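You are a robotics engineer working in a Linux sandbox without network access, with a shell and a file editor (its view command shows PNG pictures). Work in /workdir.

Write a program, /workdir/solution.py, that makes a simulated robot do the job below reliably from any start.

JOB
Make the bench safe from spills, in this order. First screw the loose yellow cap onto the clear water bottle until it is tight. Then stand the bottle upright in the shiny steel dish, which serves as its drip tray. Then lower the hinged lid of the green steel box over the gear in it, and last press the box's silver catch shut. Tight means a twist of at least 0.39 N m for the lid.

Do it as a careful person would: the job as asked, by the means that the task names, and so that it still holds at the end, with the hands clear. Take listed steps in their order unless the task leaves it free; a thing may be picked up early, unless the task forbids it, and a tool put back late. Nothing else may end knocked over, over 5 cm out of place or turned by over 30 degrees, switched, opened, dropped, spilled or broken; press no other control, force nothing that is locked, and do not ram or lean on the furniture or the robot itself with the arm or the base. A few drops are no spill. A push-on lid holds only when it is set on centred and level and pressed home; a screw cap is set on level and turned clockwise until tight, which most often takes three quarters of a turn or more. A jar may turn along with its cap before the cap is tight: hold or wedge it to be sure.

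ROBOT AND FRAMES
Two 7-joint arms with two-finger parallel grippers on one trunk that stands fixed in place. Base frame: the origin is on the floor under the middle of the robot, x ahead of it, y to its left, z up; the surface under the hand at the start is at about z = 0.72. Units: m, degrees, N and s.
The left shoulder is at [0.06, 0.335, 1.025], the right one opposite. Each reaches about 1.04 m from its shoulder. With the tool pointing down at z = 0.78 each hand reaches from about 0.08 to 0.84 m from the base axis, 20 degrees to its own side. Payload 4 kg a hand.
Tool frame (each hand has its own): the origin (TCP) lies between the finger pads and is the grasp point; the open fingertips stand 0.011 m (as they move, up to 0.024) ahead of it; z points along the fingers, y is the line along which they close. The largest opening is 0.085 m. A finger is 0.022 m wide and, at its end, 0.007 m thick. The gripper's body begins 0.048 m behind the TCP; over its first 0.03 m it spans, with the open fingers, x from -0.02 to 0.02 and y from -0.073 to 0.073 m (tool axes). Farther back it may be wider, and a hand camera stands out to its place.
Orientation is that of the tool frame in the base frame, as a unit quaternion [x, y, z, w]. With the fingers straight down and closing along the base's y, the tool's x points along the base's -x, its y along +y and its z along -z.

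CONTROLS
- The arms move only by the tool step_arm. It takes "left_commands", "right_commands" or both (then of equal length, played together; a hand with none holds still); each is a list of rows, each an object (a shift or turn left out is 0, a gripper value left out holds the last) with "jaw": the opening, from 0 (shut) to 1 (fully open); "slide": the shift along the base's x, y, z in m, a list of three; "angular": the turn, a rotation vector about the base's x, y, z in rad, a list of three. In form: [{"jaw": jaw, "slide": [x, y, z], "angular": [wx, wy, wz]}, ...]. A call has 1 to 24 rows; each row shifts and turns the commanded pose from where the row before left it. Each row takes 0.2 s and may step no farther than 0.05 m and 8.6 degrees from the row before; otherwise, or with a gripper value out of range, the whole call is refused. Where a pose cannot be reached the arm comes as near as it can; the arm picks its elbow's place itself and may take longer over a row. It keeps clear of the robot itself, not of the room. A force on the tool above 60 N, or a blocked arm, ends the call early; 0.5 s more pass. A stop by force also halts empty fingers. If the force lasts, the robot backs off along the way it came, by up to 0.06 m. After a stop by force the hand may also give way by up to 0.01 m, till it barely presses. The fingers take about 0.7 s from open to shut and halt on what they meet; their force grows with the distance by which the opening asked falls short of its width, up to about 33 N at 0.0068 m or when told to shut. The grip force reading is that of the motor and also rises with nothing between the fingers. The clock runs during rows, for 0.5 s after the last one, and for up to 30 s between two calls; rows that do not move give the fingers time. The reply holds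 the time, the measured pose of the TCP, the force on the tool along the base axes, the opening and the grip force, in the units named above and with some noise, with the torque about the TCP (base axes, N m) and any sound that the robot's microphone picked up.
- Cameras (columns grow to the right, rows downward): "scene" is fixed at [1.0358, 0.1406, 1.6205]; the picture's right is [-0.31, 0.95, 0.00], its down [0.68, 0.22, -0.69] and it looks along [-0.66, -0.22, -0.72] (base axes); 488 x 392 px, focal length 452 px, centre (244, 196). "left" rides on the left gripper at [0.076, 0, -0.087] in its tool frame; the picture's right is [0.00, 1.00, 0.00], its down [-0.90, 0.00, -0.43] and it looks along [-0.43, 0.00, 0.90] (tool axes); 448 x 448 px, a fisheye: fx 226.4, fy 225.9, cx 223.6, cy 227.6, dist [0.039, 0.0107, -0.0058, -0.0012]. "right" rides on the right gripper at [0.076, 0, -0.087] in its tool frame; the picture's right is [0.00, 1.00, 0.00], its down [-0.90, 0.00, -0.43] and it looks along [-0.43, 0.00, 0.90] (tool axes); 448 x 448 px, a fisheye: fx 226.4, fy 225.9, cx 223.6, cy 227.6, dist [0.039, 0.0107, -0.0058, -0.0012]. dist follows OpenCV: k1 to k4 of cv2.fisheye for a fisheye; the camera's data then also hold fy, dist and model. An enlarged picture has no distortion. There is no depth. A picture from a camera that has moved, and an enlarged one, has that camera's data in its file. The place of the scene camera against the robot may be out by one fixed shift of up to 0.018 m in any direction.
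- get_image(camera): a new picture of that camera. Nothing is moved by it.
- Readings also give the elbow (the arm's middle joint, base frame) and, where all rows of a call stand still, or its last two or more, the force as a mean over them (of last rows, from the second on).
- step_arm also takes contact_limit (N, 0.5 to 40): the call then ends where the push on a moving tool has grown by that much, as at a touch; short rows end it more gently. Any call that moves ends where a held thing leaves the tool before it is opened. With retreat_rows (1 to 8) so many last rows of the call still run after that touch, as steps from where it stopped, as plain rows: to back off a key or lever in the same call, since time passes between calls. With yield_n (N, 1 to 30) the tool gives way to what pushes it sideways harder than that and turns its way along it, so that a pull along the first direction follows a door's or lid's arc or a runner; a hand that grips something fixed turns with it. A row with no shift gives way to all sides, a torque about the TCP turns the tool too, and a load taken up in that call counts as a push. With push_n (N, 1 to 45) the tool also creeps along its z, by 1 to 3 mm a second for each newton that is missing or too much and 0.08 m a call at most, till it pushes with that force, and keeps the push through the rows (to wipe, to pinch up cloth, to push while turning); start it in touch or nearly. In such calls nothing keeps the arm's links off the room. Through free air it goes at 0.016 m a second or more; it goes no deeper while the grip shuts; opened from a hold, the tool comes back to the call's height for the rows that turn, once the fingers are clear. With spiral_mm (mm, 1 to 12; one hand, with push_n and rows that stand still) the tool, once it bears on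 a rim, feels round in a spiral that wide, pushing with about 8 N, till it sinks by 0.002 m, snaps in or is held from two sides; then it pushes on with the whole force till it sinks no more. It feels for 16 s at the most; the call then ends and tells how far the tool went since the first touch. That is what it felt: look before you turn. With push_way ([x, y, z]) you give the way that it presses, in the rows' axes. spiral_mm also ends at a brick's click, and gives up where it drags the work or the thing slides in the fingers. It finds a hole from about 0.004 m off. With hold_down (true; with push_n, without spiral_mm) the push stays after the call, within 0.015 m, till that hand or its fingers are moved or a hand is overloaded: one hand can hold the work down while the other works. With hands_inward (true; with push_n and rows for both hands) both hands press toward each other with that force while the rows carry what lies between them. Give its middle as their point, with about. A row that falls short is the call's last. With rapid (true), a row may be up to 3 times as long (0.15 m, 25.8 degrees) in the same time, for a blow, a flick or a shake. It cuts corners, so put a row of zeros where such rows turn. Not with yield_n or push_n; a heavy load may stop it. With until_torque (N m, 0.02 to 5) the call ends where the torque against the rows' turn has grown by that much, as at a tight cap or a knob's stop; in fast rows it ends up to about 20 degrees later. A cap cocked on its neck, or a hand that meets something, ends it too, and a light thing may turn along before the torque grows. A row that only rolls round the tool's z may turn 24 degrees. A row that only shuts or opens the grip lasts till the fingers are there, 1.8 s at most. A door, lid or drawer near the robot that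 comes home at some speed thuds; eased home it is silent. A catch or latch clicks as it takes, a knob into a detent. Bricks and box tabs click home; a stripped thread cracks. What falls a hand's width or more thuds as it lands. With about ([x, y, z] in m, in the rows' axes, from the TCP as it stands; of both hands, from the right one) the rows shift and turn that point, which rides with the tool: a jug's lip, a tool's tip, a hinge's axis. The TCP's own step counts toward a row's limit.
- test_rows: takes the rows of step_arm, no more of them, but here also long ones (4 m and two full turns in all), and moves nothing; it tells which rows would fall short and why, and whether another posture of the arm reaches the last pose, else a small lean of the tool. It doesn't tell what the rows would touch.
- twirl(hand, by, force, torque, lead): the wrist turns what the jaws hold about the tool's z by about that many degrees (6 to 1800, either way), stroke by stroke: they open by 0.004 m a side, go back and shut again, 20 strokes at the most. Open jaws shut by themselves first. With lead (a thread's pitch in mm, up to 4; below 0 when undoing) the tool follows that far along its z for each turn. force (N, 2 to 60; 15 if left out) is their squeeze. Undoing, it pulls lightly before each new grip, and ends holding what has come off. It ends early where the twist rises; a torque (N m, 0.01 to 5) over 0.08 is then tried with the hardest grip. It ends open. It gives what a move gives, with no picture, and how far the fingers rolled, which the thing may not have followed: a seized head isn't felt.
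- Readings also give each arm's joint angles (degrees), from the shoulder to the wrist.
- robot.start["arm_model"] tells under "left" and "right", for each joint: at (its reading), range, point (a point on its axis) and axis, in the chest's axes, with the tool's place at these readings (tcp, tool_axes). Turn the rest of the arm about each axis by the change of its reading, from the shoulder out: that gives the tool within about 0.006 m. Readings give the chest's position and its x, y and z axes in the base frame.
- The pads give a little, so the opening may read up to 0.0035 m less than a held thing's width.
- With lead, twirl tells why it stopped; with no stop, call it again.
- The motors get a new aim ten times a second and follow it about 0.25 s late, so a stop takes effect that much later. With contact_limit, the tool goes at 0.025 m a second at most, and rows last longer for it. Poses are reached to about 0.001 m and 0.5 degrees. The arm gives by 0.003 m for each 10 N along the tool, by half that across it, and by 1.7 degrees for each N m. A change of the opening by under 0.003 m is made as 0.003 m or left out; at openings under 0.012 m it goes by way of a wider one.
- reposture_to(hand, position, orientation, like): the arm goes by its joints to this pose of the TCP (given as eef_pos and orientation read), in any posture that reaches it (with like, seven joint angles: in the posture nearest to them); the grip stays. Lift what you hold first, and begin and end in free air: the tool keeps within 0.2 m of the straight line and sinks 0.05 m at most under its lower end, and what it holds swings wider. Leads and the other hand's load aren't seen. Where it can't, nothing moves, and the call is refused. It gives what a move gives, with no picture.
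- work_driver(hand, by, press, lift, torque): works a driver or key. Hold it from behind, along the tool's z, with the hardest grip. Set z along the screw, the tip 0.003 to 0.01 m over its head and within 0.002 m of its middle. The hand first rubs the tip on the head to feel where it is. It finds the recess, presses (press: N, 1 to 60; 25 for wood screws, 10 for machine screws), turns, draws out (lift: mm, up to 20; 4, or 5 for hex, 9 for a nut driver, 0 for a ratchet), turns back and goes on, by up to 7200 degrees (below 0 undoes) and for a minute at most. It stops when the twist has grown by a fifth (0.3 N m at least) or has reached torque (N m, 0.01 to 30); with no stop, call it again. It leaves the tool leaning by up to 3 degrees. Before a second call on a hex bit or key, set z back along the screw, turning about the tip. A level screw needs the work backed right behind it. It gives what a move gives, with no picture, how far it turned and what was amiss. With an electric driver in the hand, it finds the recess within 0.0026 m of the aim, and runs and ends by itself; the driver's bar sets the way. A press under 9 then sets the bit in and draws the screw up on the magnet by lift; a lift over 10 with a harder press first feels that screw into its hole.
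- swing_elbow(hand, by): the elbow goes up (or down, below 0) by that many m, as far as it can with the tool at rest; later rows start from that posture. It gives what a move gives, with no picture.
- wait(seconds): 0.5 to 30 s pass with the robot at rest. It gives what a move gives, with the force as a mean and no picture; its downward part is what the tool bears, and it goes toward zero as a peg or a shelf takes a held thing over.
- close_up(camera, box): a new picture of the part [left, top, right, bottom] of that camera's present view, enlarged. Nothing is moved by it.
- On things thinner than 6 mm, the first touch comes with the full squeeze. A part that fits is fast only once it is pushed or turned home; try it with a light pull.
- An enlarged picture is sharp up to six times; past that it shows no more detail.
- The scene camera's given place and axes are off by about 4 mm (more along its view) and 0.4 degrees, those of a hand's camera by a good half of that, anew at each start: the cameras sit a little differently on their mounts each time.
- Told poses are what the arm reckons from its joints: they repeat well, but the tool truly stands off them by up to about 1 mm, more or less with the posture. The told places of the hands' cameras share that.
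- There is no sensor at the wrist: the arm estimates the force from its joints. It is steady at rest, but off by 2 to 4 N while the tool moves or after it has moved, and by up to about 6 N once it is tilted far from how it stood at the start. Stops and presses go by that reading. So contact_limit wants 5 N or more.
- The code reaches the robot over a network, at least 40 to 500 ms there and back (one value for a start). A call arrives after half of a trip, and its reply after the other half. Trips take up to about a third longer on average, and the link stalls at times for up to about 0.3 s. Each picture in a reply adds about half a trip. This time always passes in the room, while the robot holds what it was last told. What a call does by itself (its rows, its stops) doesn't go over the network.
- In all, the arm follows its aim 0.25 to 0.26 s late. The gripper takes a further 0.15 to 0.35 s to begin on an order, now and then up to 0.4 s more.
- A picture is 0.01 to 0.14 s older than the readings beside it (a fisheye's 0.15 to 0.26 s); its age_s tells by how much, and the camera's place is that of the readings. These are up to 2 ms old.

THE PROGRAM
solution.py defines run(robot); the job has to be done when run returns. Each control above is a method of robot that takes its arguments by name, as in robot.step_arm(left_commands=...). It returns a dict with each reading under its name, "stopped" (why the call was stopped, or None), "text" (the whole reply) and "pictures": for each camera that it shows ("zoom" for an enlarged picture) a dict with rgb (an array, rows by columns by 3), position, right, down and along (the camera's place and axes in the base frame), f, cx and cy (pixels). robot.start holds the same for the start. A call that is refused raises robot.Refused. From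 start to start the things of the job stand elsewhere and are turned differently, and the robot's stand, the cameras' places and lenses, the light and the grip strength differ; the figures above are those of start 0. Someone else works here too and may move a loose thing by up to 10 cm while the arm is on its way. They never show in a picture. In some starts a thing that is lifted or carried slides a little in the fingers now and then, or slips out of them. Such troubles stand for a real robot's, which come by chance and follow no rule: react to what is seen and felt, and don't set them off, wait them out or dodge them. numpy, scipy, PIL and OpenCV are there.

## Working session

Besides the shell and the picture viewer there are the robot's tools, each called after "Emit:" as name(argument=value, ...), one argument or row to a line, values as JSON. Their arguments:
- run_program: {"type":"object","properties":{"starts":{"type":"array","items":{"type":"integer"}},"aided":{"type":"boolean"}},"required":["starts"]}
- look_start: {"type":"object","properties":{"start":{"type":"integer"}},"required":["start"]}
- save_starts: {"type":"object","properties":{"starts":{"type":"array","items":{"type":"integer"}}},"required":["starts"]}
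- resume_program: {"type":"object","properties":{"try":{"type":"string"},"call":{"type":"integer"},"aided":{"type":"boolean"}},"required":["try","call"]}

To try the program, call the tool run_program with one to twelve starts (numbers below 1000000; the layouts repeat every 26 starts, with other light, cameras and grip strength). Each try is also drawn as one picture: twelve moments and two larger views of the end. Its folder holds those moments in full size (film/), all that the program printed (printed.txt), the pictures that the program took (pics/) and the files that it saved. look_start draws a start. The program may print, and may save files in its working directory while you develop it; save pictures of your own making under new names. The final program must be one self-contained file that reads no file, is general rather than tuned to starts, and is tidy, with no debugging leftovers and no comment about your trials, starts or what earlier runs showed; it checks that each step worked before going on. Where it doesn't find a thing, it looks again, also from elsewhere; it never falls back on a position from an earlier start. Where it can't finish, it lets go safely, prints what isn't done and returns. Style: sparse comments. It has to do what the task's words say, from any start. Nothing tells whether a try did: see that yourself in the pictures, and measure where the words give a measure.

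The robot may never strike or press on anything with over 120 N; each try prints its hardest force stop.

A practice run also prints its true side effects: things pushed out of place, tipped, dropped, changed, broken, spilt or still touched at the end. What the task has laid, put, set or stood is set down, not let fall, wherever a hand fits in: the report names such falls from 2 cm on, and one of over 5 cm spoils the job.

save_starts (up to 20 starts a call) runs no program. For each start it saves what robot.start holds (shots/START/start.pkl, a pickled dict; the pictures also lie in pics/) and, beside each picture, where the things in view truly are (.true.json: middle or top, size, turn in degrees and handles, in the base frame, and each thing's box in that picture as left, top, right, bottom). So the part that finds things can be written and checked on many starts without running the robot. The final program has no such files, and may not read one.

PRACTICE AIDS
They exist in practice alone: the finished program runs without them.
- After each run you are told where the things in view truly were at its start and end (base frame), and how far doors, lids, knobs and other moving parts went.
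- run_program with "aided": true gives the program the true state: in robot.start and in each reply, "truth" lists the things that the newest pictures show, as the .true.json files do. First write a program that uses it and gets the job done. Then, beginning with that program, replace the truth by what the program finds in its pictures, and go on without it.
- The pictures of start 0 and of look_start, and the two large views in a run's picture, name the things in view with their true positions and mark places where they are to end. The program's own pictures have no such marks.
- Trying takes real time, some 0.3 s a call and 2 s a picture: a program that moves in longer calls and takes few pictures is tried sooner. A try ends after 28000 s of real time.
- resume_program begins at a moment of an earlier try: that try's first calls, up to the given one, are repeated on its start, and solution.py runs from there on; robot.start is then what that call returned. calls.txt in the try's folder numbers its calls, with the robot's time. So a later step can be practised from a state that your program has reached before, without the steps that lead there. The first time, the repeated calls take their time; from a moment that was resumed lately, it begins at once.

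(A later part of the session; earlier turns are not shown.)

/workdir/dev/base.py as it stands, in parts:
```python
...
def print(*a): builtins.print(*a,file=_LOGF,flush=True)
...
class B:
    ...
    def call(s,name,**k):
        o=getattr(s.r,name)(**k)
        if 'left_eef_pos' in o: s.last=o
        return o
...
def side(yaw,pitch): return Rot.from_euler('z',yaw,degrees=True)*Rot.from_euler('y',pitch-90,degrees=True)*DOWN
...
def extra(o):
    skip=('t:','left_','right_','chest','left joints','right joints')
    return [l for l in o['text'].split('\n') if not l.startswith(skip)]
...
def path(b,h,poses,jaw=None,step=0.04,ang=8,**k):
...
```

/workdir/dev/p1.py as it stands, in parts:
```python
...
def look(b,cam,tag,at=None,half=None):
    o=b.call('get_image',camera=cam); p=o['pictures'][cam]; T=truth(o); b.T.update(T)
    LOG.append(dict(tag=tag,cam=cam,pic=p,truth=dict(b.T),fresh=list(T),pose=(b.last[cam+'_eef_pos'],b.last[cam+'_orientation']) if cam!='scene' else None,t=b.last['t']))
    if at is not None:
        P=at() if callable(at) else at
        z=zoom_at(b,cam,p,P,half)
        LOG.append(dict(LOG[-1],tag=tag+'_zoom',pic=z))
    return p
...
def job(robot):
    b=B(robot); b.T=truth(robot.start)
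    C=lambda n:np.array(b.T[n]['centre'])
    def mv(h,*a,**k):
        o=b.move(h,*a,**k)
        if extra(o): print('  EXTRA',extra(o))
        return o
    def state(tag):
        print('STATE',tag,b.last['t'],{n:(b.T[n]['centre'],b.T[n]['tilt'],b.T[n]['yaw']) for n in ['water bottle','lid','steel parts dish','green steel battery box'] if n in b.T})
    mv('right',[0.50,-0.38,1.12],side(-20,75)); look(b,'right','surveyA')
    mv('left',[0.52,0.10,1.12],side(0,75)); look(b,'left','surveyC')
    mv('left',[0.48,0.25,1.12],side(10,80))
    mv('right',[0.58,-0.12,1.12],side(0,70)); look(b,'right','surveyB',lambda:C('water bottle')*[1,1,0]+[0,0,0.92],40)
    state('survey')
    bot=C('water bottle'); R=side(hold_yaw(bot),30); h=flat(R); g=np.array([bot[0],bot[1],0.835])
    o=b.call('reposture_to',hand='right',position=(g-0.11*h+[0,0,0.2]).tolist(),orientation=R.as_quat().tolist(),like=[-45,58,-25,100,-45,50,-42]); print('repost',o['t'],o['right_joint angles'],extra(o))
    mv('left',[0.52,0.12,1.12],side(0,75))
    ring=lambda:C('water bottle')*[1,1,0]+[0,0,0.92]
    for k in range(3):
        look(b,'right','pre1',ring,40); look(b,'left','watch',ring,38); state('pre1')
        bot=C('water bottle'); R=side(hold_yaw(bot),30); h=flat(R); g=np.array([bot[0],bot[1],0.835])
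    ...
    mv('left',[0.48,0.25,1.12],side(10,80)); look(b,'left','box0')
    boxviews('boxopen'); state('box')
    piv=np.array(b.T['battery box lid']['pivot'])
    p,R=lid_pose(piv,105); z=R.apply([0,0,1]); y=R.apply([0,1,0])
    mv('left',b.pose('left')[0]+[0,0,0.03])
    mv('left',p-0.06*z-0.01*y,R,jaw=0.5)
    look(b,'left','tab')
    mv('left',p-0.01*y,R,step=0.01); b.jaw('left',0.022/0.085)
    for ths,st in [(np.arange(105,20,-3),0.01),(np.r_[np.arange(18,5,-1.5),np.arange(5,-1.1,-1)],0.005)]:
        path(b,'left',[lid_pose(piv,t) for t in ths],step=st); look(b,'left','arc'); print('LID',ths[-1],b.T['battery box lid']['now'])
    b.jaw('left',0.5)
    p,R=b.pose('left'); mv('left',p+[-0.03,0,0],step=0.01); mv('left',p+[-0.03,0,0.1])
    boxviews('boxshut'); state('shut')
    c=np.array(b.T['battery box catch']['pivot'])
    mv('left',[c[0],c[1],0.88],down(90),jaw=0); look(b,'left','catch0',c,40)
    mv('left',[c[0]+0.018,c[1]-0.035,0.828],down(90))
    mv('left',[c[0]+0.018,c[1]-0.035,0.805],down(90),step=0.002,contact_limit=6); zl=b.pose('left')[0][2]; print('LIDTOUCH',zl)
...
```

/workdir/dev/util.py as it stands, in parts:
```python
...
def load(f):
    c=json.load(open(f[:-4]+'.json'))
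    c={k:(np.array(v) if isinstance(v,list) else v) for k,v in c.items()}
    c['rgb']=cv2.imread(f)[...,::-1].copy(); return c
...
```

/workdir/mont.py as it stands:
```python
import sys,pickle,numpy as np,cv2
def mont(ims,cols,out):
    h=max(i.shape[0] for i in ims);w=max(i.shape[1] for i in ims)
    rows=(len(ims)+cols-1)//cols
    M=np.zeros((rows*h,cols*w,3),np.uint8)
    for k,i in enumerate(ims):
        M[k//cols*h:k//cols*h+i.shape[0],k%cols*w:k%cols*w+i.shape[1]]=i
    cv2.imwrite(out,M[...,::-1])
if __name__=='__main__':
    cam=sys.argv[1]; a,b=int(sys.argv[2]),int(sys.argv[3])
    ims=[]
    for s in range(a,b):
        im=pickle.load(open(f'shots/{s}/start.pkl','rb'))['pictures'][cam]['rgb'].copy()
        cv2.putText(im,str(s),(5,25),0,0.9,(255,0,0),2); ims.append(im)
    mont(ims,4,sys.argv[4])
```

```bash
cd /workdir && cat > dev/st.py <<'E'
import sys,re
for d in sys.argv[1:]:
    print('==',d); last=None
    for l in open(d+'/dev.txt'):
        if l.startswith('STATE'):
            m=re.match(r'STATE (\S+) (\S+) (.*)',l); T=eval(m[3]); T={k.split()[-1]:(*v[0],v[1]) for k,v in T.items()}
            ch={k:v for k,v in T.items() if last is None or k not in last or max(abs(a-b) for a,b in zip(v[:3],last[k][:3]))>0.0015 or abs(v[3]-last[k][3])>1}
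            if ch: print(' ',m[1],m[2],ch)
            last=T
        elif l.startswith(('TWIRL','TOUCH','DISHT','LIDT','CATCH','spot',"['")): print(' ',l.strip()[:170])
        elif 'EXTRA' in l and 'by as much as was asked' not in l: print(' ',l.strip()[:200])
E
python3 dev/st.py runs/016_start1 runs/016_start2; grep -A2 "path" runs/016_start1/dev.txt | cut -c1-200; grep -B3 -A12 "STATE capheld" runs/016_start2/dev.txt | cut -c1-260
```

```text
== runs/016_start1
  survey 8.3 {'bottle': (0.669, -0.168, 0.826, 0), 'lid': (0.47, -0.05, 0.726, 0), 'dish': (0.59, -0.397, 0.741, 0), 'box': (0.484, 0.2, 0.757, 0)}
  spot (np.float64(0.25500784301664137), array([ 0.414, -0.17 ]), np.False_)
  carried 34.5 {'bottle': (0.415, -0.17, 0.839, 1)}
  set 37.6 {'bottle': (0.416, -0.17, 0.827, 0)}
  TOUCH 0.7407
  over 70.9 {'lid': (0.417, -0.169, 0.981, 0)}
  near 72.2 {'lid': (0.415, -0.171, 0.957, 0)}
  near 73.1 {'lid': (0.415, -0.169, 0.956, 0)}
  seat 76.8 {'lid': (0.415, -0.169, 0.933, 0)}
  TWIRL 118.3 ['fingers rolled: 268.0', 'strokes: 4', 'stopped: the twist at the wrist rose to the torque asked for'] the twist at the wrist rose to the torque asked for [0
  tight 118.3 {'lid': (0.416, -0.171, 0.93, 0)}
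  dish1 129.8 {'bottle': (0.542, -0.489, 0.878, 6), 'lid': (0.537, -0.498, 0.981, 6)}
  dish2 131.8 {'bottle': (0.59, -0.4, 0.879, 5), 'lid': (0.585, -0.408, 0.982, 5)}
  DISHTOUCH 0.02400000000000002
  dish3 135.8 {'bottle': (0.589, -0.401, 0.842, 5), 'lid': (0.584, -0.409, 0.945, 5)}
  placed 141.3 {'bottle': (0.594, -0.393, 0.84, 0), 'lid': (0.594, -0.393, 0.944, 0)}
  LIDTOUCH 0.8173
  CATCH -0.0
== runs/016_start2
  survey 9.7 {'bottle': (0.726, -0.188, 0.826, 0), 'lid': (0.47, 0.05, 0.726, 0), 'dish': (0.499, -0.224, 0.741, 0), 'box': (0.484, 0.3, 0.757, 0)}
  spot (np.float64(0.21942652528807907), array([ 0.564, -0.04 ]), np.False_)
  carried 35.0 {'bottle': (0.564, -0.038, 0.838, 0)}
  set 39.1 {'bottle': (0.564, -0.04, 0.827, 0)}
  EXTRA ['left hand out of reach, approached as far as the arm can: row 1 (row 1: joint 1 at its end (1 is at the shoulder); short by 0.008 m and 6.0 degrees)']
  EXTRA ['left hand out of reach, approached as far as the arm can: row 1 (row 1: joint 1 at its end (1 is at the shoulder); short by 0.026 m and 5.0 degrees)']
  TOUCH 0.7407
  EXTRA ['left hand out of reach, approached as far as the arm can: row 1 (row 1: joint 1 at its end (1 is at the shoulder); short by 0.007 m and 0.0 degrees)']
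  over 65.0 {'lid': (0.479, 0.042, 0.982, 0)}
  EXTRA ['left hand out of reach, approached as far as the arm can: row 1 (row 1: joint 1 at its end (1 is at the shoulder); short by 0.008 m and 0.0 degrees)']
  EXTRA ['left hand out of reach, approached as far as the arm can: row 1 (row 1: joint 1 at its end (1 is at the shoulder); short by 0.009 m and 0.0 degrees)']
  near 69.2 {'lid': (0.482, 0.042, 0.982, 1)}
  seat 78.6 {'lid': (0.482, 0.042, 0.916, 1)}
  rest 81.1 {'lid': (0.482, 0.042, 0.726, 0)}
  TWIRL 124.7 ['fingers rolled: 60.0', 'strokes: 1', 'stopped: the grip shut on nothing'] the grip shut on nothing [0.4805, 0.0414, 0.7571] [174.9, -76.5, 101.6, 96.0, 78.4
  TWIRL 139.2 ['fingers rolled: 1.0', 'strokes: 1', 'stopped: the grip shut on nothing'] the grip shut on nothing [0.48, 0.0419, 0.7573] [174.8, -76.5, 101.5, 96.2, 78.4, 7
  TWIRL 141.6 ['fingers rolled: 0.0', 'strokes: 0', 'stopped: the jaws are shut, and hold nothing'] the jaws are shut, and hold nothing [0.4801, 0.0419, 0.7573] [174.8, -76
  tight 141.6 {'lid': (0.487, 0.045, 0.727, 0)}
  EXTRA ['left hand out of reach, approached as far as the arm can: row 2 (row 2: joint 1 at its end (1 is at the shoulder); short by 0.003 m and 3.0 degrees)']
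  dish1 152.9 {'bottle': (0.512, -0.322, 0.887, 0)}
  dish2 155.8 {'bottle': (0.499, -0.224, 0.887, 0)}
  DISHTOUCH 0.013900000000000023
  dish3 162.0 {'bottle': (0.499, -0.224, 0.841, 0)}
  EXTRA ['heard: thud']
  LIDTOUCH 0.8173
  CATCH -0.0
path left [0.4099 0.2843 0.867 ] err [0.  0.9 0.9] 0.3 F [0.1, -1.3, 0.7] j [-36.5, 39.7, -4.1, 122.3, -55.3, 60.3, 45.8] t 164.3
LID 21 21.0
path left [0.3922 0.2839 0.8008] err [-0.6 -0.7 -0.5] 0.5 F [-1.6, -2.1, -0.3] j [-42.5, 51.4, -10.0, 124.2, -56.9, 50.4, 80.5] t 168.6
LID -1.0 -0.0
jaw left 0.0424 0.0 None
--
path left [0.4221 0.1909 0.8185] err [ 0.1 -1.5  0.1] 0.3 F [-1.3, -4.5, 0.8] j [28.8, 30.3, 10.6, 116.0, -9.5, 34.5, -18.0] t 197.6
move left [0.4222 0.1814 0.8186] err [ 0.1  1.6 -0.2] None F [-0.5, 0.9, 1.2] j [29.7, 30.6, 10.7, 115.4, -9.3, 34.9, -18.8] t 198.3
move left [0.4222 0.1814 0.8786] err [0.3 0.2 0.2] None F [-0.5, -0.9, -1.5] j [31.3, 23.7, 12.3, 111.7, -6.8, 45.3, -21.1] t 199.3
TOUCH 0.7407
move left [0.47   0.05   0.7447] err [-0.6  0.3  0.4] 0.4 F [-1.3, -0.1, 0.6] j [174.7, -76.5, 103.5, 97.5, 77.7, 75.4, 91.1] t 58.1
jaw left 0.0316 27.6 None
STATE capheld 59.8 {'water bottle': ([0.564, -0.04, 0.827], 0, 97.0), 'lid': ([0.47, 0.05, 0.727], 0, -90.0), 'steel parts dish': ([0.499, -0.224, 0.741], 0, -4.0), 'green steel battery box': ([0.484, 0.3, 0.757], 0, -90.0)}
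move left [0.47 0.05 1.  ] err [-0.4  0.   0.2] 0.1 F [-1.0, -0.7, -0.5] j [174.0, -56.1, 87.6, 80.5, 56.8, 97.3, 102.6] t 63.9
move left [ 0.564 -0.04   1.   ] err [-85.7  82.6  -0.5] 0.0 F [-1.3, 0.8, 1.0] j [175.6, -53.7, 93.3, 77.9, 53.9, 94.6, 106.1] t 65.0
  EXTRA ['left hand out of reach, approached as far as the arm can: row 1 (row 1: joint 1 at its end (1 is at the shoulder); short by 0.007 m and 0.0 degrees)']
STATE over 65.0 {'water bottle': ([0.564, -0.04, 0.827], 0, 97.0), 'lid': ([0.479, 0.042, 0.982], 0, -90.0), 'steel parts dish': ([0.499, -0.224, 0.741], 0, -4.0), 'green steel battery box': ([0.484, 0.3, 0.757], 0, -90.0)}
move left [ 0.5633 -0.0394  0.975 ] err [-83.7  81.5  24.7] 0.7 F [-0.7, 0.4, 0.1] j [175.3, -52.8, 94.3, 78.2, 53.1, 93.3, 106.3] t 67.1
  EXTRA ['left hand out of reach, approached as far as the arm can: row 1 (row 1: joint 1 at its end (1 is at the shoulder); short by 0.008 m and 0.0 degrees)']
STATE near 67.1 {'water bottle': ([0.564, -0.04, 0.827], 0, 97.0), 'lid': ([0.48, 0.042, 0.982], 1, -90.0), 'steel parts dish': ([0.499, -0.224, 0.741], 0, -4.0), 'green steel battery box': ([0.484, 0.3, 0.757], 0, -90.0)}
move left [ 0.5636 -0.0399  0.975 ] err [-82.3  81.9  24.8] 0.7 F [-1.4, 0.2, 0.6] j [175.3, -53.0, 94.4, 78.0, 53.2, 93.4, 106.5] t 69.2
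  EXTRA ['left hand out of reach, approached as far as the arm can: row 1 (row 1: joint 1 at its end (1 is at the shoulder); short by 0.009 m and 0.0 degrees)']
STATE near 69.2 {'water bottle': ([0.564, -0.04, 0.827], 0, 97.0), 'lid': ([0.482, 0.042, 0.982], 1, -90.0), 'steel parts dish': ([0.499, -0.224, 0.741], 0, -4.0), 'green steel battery box': ([0.484, 0.3, 0.757], 0, -90.0)}
move left [0.4813 0.042  0.935 ] err [ 0.3  0.  -1.2] 0.3 F [-0.6, -0.3, 1.3] j [174.8, -57.7, 97.0, 84.9, 57.2, 86.7, 103.2] t 78.6
STATE seat 78.6 {'water bottle': ([0.564, -0.04, 0.827], 0, 97.0), 'lid': ([0.482, 0.042, 0.916], 1, -90.0), 'steel parts dish': ([0.499, -0.224, 0.741], 0, -4.0), 'green steel battery box': ([0.484, 0.3, 0.757], 0, -90.0)}
```

```bash
cd /workdir && python3 - <<'E'
import pickle,numpy as np
for s in range(40):
    o=pickle.load(open(f'shots/{s}/start.pkl','rb'))
    print(s,np.round(o['left_eef_pos'],2),np.round(o['left_joint angles']).astype(int),np.round(o['right_eef_pos'],2),np.round(o['right_joint angles']).astype(int))
print(o['arm_model']['left']['range'])
E
grep -B6 -A6 thud runs/016_start2/dev.txt | cut -c1-220; head -8 runs/016_start2/dev.txt | cut -c1-200
```

```text
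0 [0.44 0.15 1.12] [  2  17 -35  76  10  90 145] [ 0.41 -0.21  1.09] [-34  19 -71  89  18  85 142]
1 [0.43 0.16 1.15] [ -2  16 -37  72   9  95 147] [ 0.34 -0.15  1.18] [ 32   3   0  80   0  98 148]
2 [0.39 0.25 1.14] [123 -23  81  88  23  95 139] [ 0.46 -0.58  1.07] [ -11   24   34   75  -14   85 -136]
3 [0.39 0.24 1.12] [133 -38  69  91  36 102 120] [ 0.43 -0.15  1.09] [ -4  18 -41  82  12  85 144]
4 [0.41 0.35 1.13] [  63   14   86   87  -14   92 -157] [ 0.37 -0.04  1.1 ] [ 42  16   0  79   0  86 138]
5 [0.34 0.16 1.18] [ 33   2   2  79   0  99 149] [ 0.44 -0.14  1.14] [  6  18 -32  70  10  94 144]
6 [0.46 0.29 1.12] [-38  24 -67  78  22  92 153] [ 0.45 -0.61  1.07] [ -17   24   29   75  -12   84 -134]
7 [0.39 0.25 1.12] [-50  17 -83  88  16  90 147] [ 0.45 -0.07  1.1 ] [ 20  23 -21  69   8  90 140]
8 [0.4  0.23 1.16] [-20   9 -45  79   6  94 157] [ 0.45 -0.11  1.13] [ 17  20 -20  69   7  93 144]
9 [0.4  0.37 1.16] [106 -29  75  84  28 102 153] [ 0.37 -0.49  1.14] [   2    5   33   86   -2   91 -148]
10 [0.39 0.24 1.13] [  2   4 -14  87   1  89 164] [ 0.43 -0.16  1.13] [ -2  17 -37  75  10  91 146]
11 [0.4  0.22 1.11] [-32  15 -65  86  14  88 147] [ 0.44 -0.14  1.09] [  0  18 -37  80  11  86 144]
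12 [0.4  0.22 1.16] [-19  10 -45  78   7  96 156] [ 0.35 -0.13  1.17] [ 34   6   0  76   0  97 146]
13 [0.38 0.25 1.14] [-10   4 -25  86   2  91 165] [ 0.46 -0.59  1.07] [ -18   23   24   74   -9   84 -139]
14 [0.37 0.27 1.14] [-58  22 -98  87  22  96 143] [ 0.45 -0.09  1.07] [ 16  22 -23  77   9  83 141]
15 [0.38 0.26 1.18] [-51  18 -89  78  19 102 146] [ 0.45 -0.09  1.09] [ 17  22 -22  73   8  87 142]
16 [0.39 0.24 1.13] [127 -27  79  88  26  97 134] [ 0.47 -0.56  1.07] [  -6   25   38   75  -15   85 -137]
17 [0.39 0.24 1.16] [  0   5 -17  80   1  95 164] [ 0.44 -0.12  1.07] [  0  22 -42  81  15  82 138]
18 [0.35 0.14 1.16] [ 28   5  -7  80   1  95 146] [ 0.33 -0.17  1.19] [ 34   1   4  80   0 100 150]
19 [0.4  0.23 1.11] [-38  15 -69  88  14  86 148] [ 0.36 -0.1   1.17] [ 37  10  -1  72   0  98 143]
20 [0.43 0.33 1.11] [  60   20   86   87  -20   91 -156] [ 0.46 -0.58  1.09] [ -12   24   32   71  -12   89 -138]
21 [0.39 0.25 1.19] [  0   4 -15  76   1 100 165] [ 0.45 -0.11  1.09] [ 13  20 -26  75   9  86 142]
22 [0.4  0.23 1.11] [127 -21  88  91  21  89 141] [ 0.44 -0.12  1.12] [ 10  20 -28  71   9  91 143]
23 [0.4  0.22 1.11] [-34  15 -67  87  14  88 148] [ 0.34 -0.54  1.18] [  -4    5   38   78   -3   98 -139]
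24 [0.42 0.18 1.12] [ -8  14 -40  81   9  88 149] [ 0.44 -0.12  1.09] [  7  20 -32  77  10  86 142]
25 [0.47 0.27 1.09] [-33  25 -64  80  23  88 150] [ 0.42 -0.2   1.16] [-14  14 -46  75  10  96 150]
26 [0.35 0.14 1.18] [ 26   5  -8  77   1  98 146] [ 0.41 -0.21  1.09] [-33  19 -70  88  18  86 142]
27 [0.42 0.19 1.16] [ -7  13 -38  74   8  96 151] [ 0.36 -0.12  1.19] [ 32   7  -4  72   0 100 145]
28 [0.36 0.29 1.16] [111 -27  66  90  25 101 138] [ 0.44 -0.13  1.13] [  6  19 -32  72  10  92 143]
29 [0.46 0.29 1.1 ] [-34  20 -57  81  17  88 158] [ 0.36 -0.12  1.16] [ 32   7  -4  78   0  95 144]
30 [0.36 0.29 1.14] [114 -30  66  92  27 100 134] [ 0.45 -0.07  1.09] [ 22  23 -19  70   7  88 141]
31 [0.43 0.16 1.14] [ -2  16 -38  74  10  93 146] [ 0.35 -0.14  1.17] [ 31   5  -2  79   0  96 147]
32 [0.44 0.32 1.1 ] [-45  20 -66  84  18  88 160] [ 0.43 -0.15  1.09] [ -2  17 -38  81  11  85 144]
33 [0.37 0.28 1.17] [102 -13  76  85  12  98 155] [ 0.37 -0.06  1.16] [ 39  14  -2  69   0  97 139]
34 [0.43 0.33 1.12] [-54  23 -80  83  23  93 156] [ 0.37 -0.08  1.16] [ 38  11   0  73   0  96 142]
35 [0.44 0.32 1.13] [-50  27 -84  80  27  96 150] [ 0.45 -0.1   1.07] [ 14  21 -25  78   9  82 142]
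36 [0.39 0.24 1.15] [-45  26 -94  82  26 100 135] [ 0.43 -0.16  1.09] [ -6  18 -43  82  12  85 143]
37 [0.33 0.18 1.19] [ 39   0  10  80   0 100 151] [ 0.44 -0.13  1.09] [  6  19 -32  78  10  85 143]
38 [0.4  0.23 1.16] [  3   5 -15  81   1  94 163] [ 0.45 -0.07  1.09] [ 22  23 -18  70   7  88 141]
39 [0.4  0.22 1.14] [-27  12 -56  81  10  92 152] [ 0.46 -0.59  1.11] [ -18   23   26   66  -10   93 -139]
[[-175.0, 175.0], [-126.0, 126.0], [-175.0, 175.0], [2.0, 145.0], [-175.0, 175.0], [-117.0, 117.0], [-175.0, 175.0]]
move left [0.4897 0.2243 1.0304] err [ 0.7 -0.2 -0.3] None F [-0.7, 0.0, 0.2] j [159.2, -24.3, 132.5, 87.0, 18.4, 76.7, -118.2] t 186.3
move left [0.6162 0.3958 1.0265] err [ 0.1  0.9 -0.2] 0.6 F [-1.1, -0.3, -0.1] j [145.0, -41.5, 135.3, 60.9, 17.6, 85.3, -95.1] t 188.3
move left [0.618  0.3855 0.9674] err [ 0.5 -0.9  0.3] 0.2 F [-1.1, 0.5, 0.2] j [144.9, -43.3, 135.4, 69.6, 19.7, 75.3, -97.6] t 190.9
jaw left 0.0216 0.1 None
path left [0.4099 0.3843 0.867 ] err [0.  0.6 0. ] 0.3 F [-0.8, 1.2, -0.5] j [92.0, -72.4, 106.4, 111.7, 19.0, 54.6, -22.6] t 200.1
LID 21 21.1
  EXTRA ['heard: thud']
path left [0.3922 0.3839 0.8008] err [ 0.6 -0.4  0.5] 0.6 F [-0.1, 0.1, 0.5] j [89.6, -84.3, 107.3, 113.9, 33.1, 52.9, -2.4] t 204.9
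LID -1.0 -0.0
jaw left 0.0428 0.1 None
move left [0.3628 0.3839 0.8009] err [-0.9 -0.5  0.2] None F [-0.7, 0.7, -0.1] j [85.5, -83.9, 108.0, 117.9, 33.9, 52.4, -1.8] t 208.5
move left [0.3628 0.3839 0.9009] err [-0.3  0.  -0.1] None F [-0.9, 0.1, -1.1] j [83.5, -74.4, 96.3, 117.6, 23.2, 58.9, -5.7] t 210.0
move left [0.49  0.224 1.   ] err [ 0.5  0.4 -0.6] 0.3 F [-0.7, 0.3, 0.6] j [159.1, -25.7, 132.8, 91.3, 19.6, 71.3, -119.7] t 214.2
move right [ 0.5  -0.38  1.12] err [0.5 0.9 0.6] 0.3 F [0.8, -0.4, -0.2] j [58.5, 16.8, 83.3, 88.9, -18.1, 74.1, -174.9] t 2.7
move left [0.52 0.1  1.12] err [ 0.7  0.1 -0.1] 0.5 F [-1.2, -0.4, 0.3] j [168.3, -31.0, 107.3, 74.1, 41.9, 86.9, 124.6] t 5.1
move left [0.48 0.25 1.12] err [-1.   0.1 -0.6] 0.4 F [-0.1, -0.3, 1.1] j [133.5, -22.9, 95.5, 86.4, 30.1, 84.1, 132.7] t 7.5
move right [ 0.58 -0.12  1.12] err [ 0.6 -0.3 -0.4] 0.5 F [0.2, -0.9, -0.3] j [68.4, 39.1, 87.1, 71.6, -42.3, 82.7, -172.8] t 9.7
STATE survey 9.7 {'water bottle': ([0.726, -0.188, 0.826], 0, 59.0), 'lid': ([0.47, 0.05, 0.726], 0, -90.0), 'steel parts dish': ([0.499, -0.224, 0.741], 0, -4.0), 'green steel battery box': ([0.484, 
repost 17.1 [-39.8, 33.9, -30.7, 98.3, -62.0, 43.3, -67.5] []
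move left [0.52 0.12 1.12] err [ 0.6  0.4 -0.2] 0.3 F [-1.0, 1.0, 0.8] j [163.7, -29.6, 106.0, 76.4, 40.4, 85.4, 126.5] t 18.8
STATE pre1 18.8 {'water bottle': ([0.726, -0.188, 0.826], 0, 59.0), 'lid': ([0.47, 0.05, 0.726], 0, -90.0), 'steel parts dish': ([0.499, -0.224, 0.741], 0, -4.0), 'green steel battery box': ([0.484, 0
```

```bash
cd /workdir && cat > dev/lg.py <<'E'
import sys,pickle,cv2,numpy as np
sys.path.insert(0,'/workdir')
from mont import mont
# usage: lg.py out cols tags(comma) dirs...
out,cols,tags=sys.argv[1],int(sys.argv[2]),sys.argv[3].split(',')
ims=[]
for d in sys.argv[4:]:
    L=pickle.load(open(d+'/log.pkl','rb'))
    for t in tags:
        e=[e for e in L if e['tag']==t]
        if not e: ims.append(np.zeros((448,448,3),np.uint8)); continue
        im=e[-1]['pic']['rgb'].copy(); cv2.putText(im,d.split('_')[-1][5:]+' '+t,(5,18),0,0.6,(255,0,0),2); ims.append(im)
mont(ims,cols,out)
E
python3 dev/lg.py pics/a.png 4 surveyA,surveyC,surveyB,pre1,pre2,held,dishL1,dish1,dish2,boxopen90,boxopen270,tab runs/016_start1
```

```text
(no output)
```

View /workdir/pics/a.png

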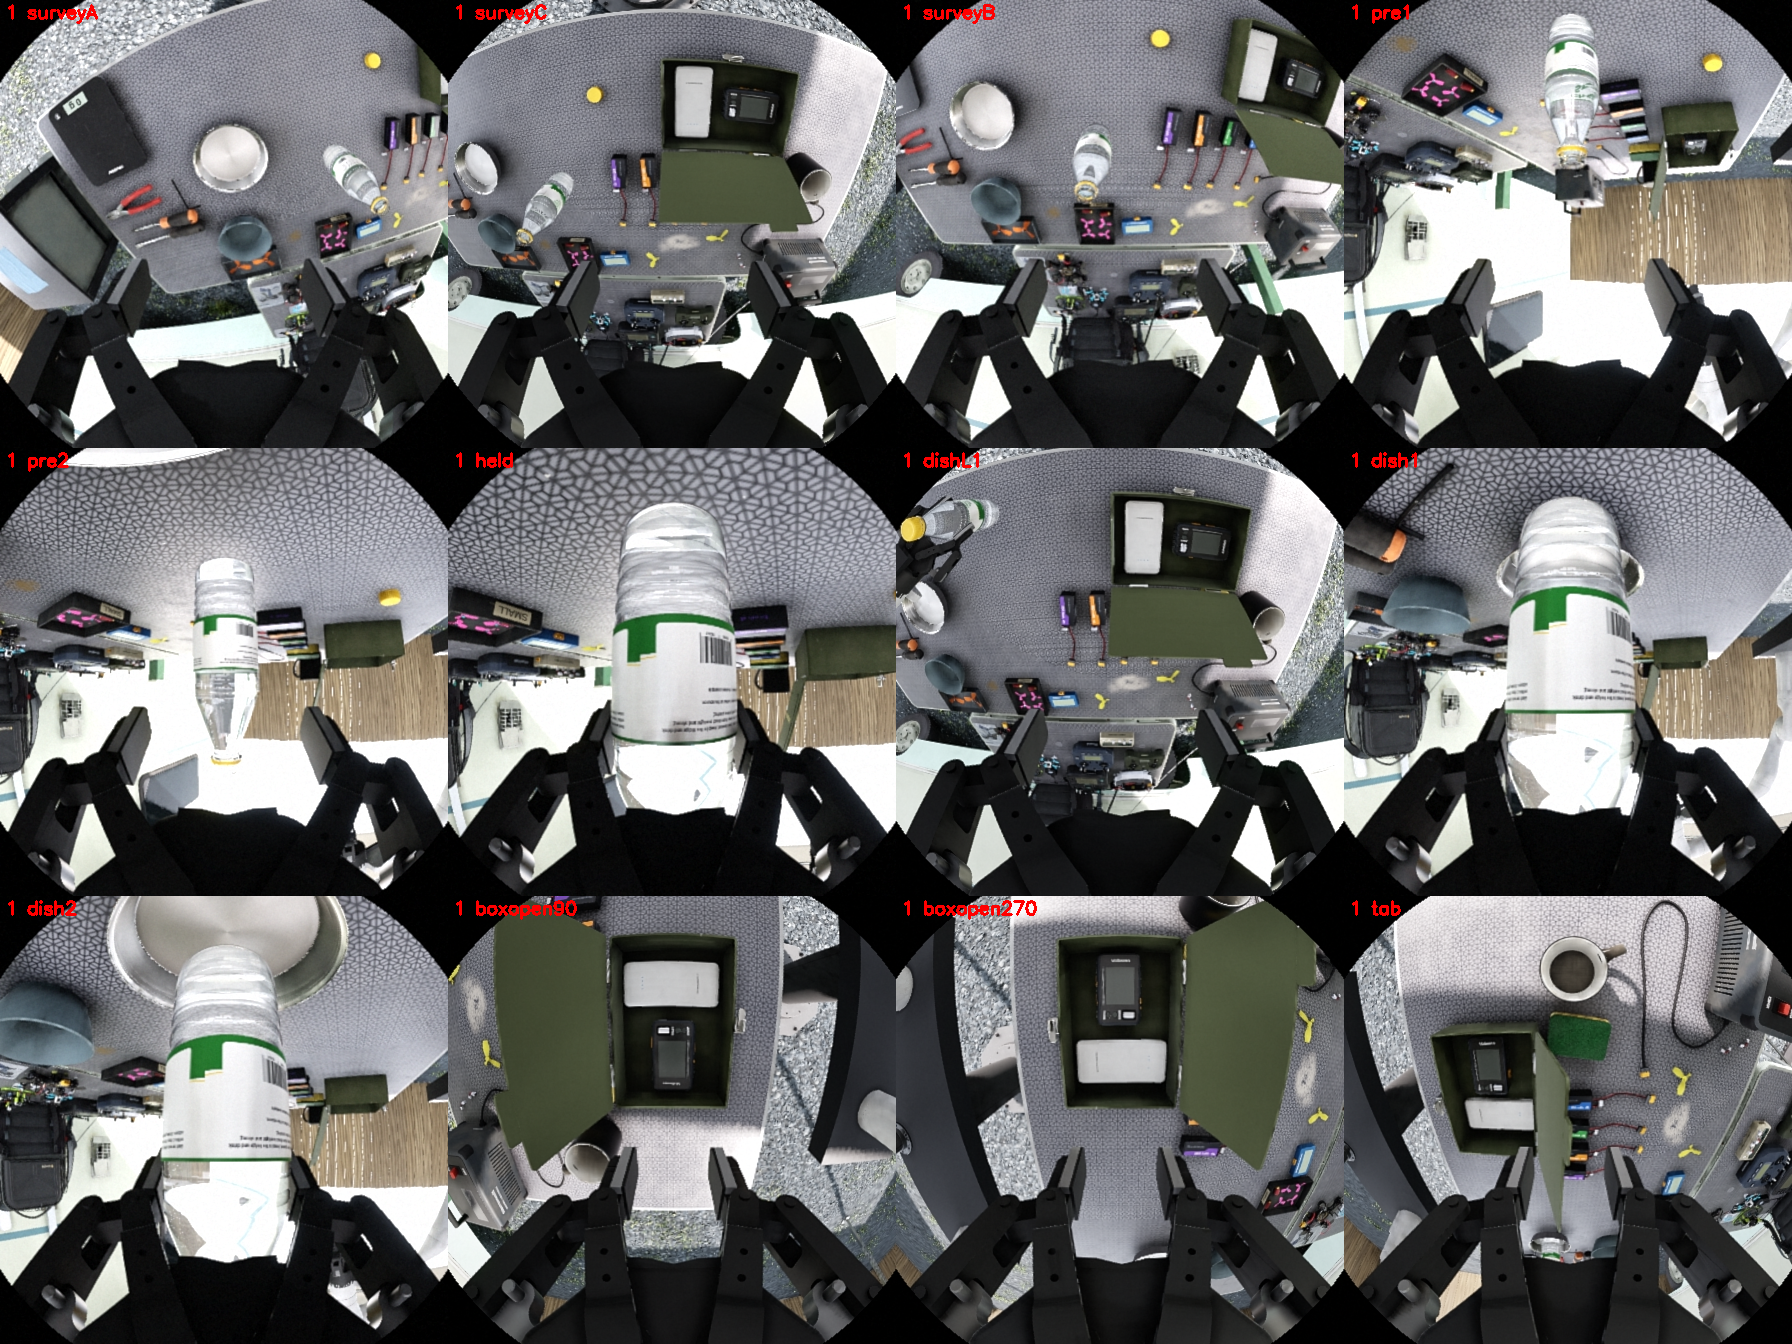

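```bash
cd /workdir && python3 - <<'E'
s=open('dev/p1.py').read()
s=s.replace("""    mv('right',[0.50,-0.38,1.12],side(-20,75)); look(b,'right','surveyA')
    mv('left',[0.52,0.10,1.12],side(0,75)); look(b,'left','surveyC')
    mv('left',[0.48,0.25,1.12],side(10,80))
    mv('right',[0.58,-0.12,1.12],side(0,70));""","""    def rp(h,p,R,like):
        o=b.call('reposture_to',hand=h,position=list(p),orientation=R.as_quat().tolist(),like=like); print('repost',h,o['t'],o[h+'_joint angles'],extra(o))
    rp('left',[0.48,0.25,1.12],side(10,80),[11,12,0,84,0,74,158]); look(b,'left','surveyD')
    rp('right',[0.52,-0.38,1.12],side(-25,80),[-5,15,0,82,0,75,160]); look(b,'right','surveyA')
    mv('left',[0.52,0.10,1.12],side(0,75)); look(b,'left','surveyC')
    mv('left',[0.48,0.25,1.12],side(10,80))
    mv('right',[0.60,-0.14,1.12],side(0,76));""")
s=s.replace("np.arange(5,-1.1,-1)],0.005","np.arange(5,-1.1,-0.5)],0.005")
open('dev/p1.py','w').write(s)
E
cat dev/base.py dev/p1.py > solution.py
```

```text
(no output)
```

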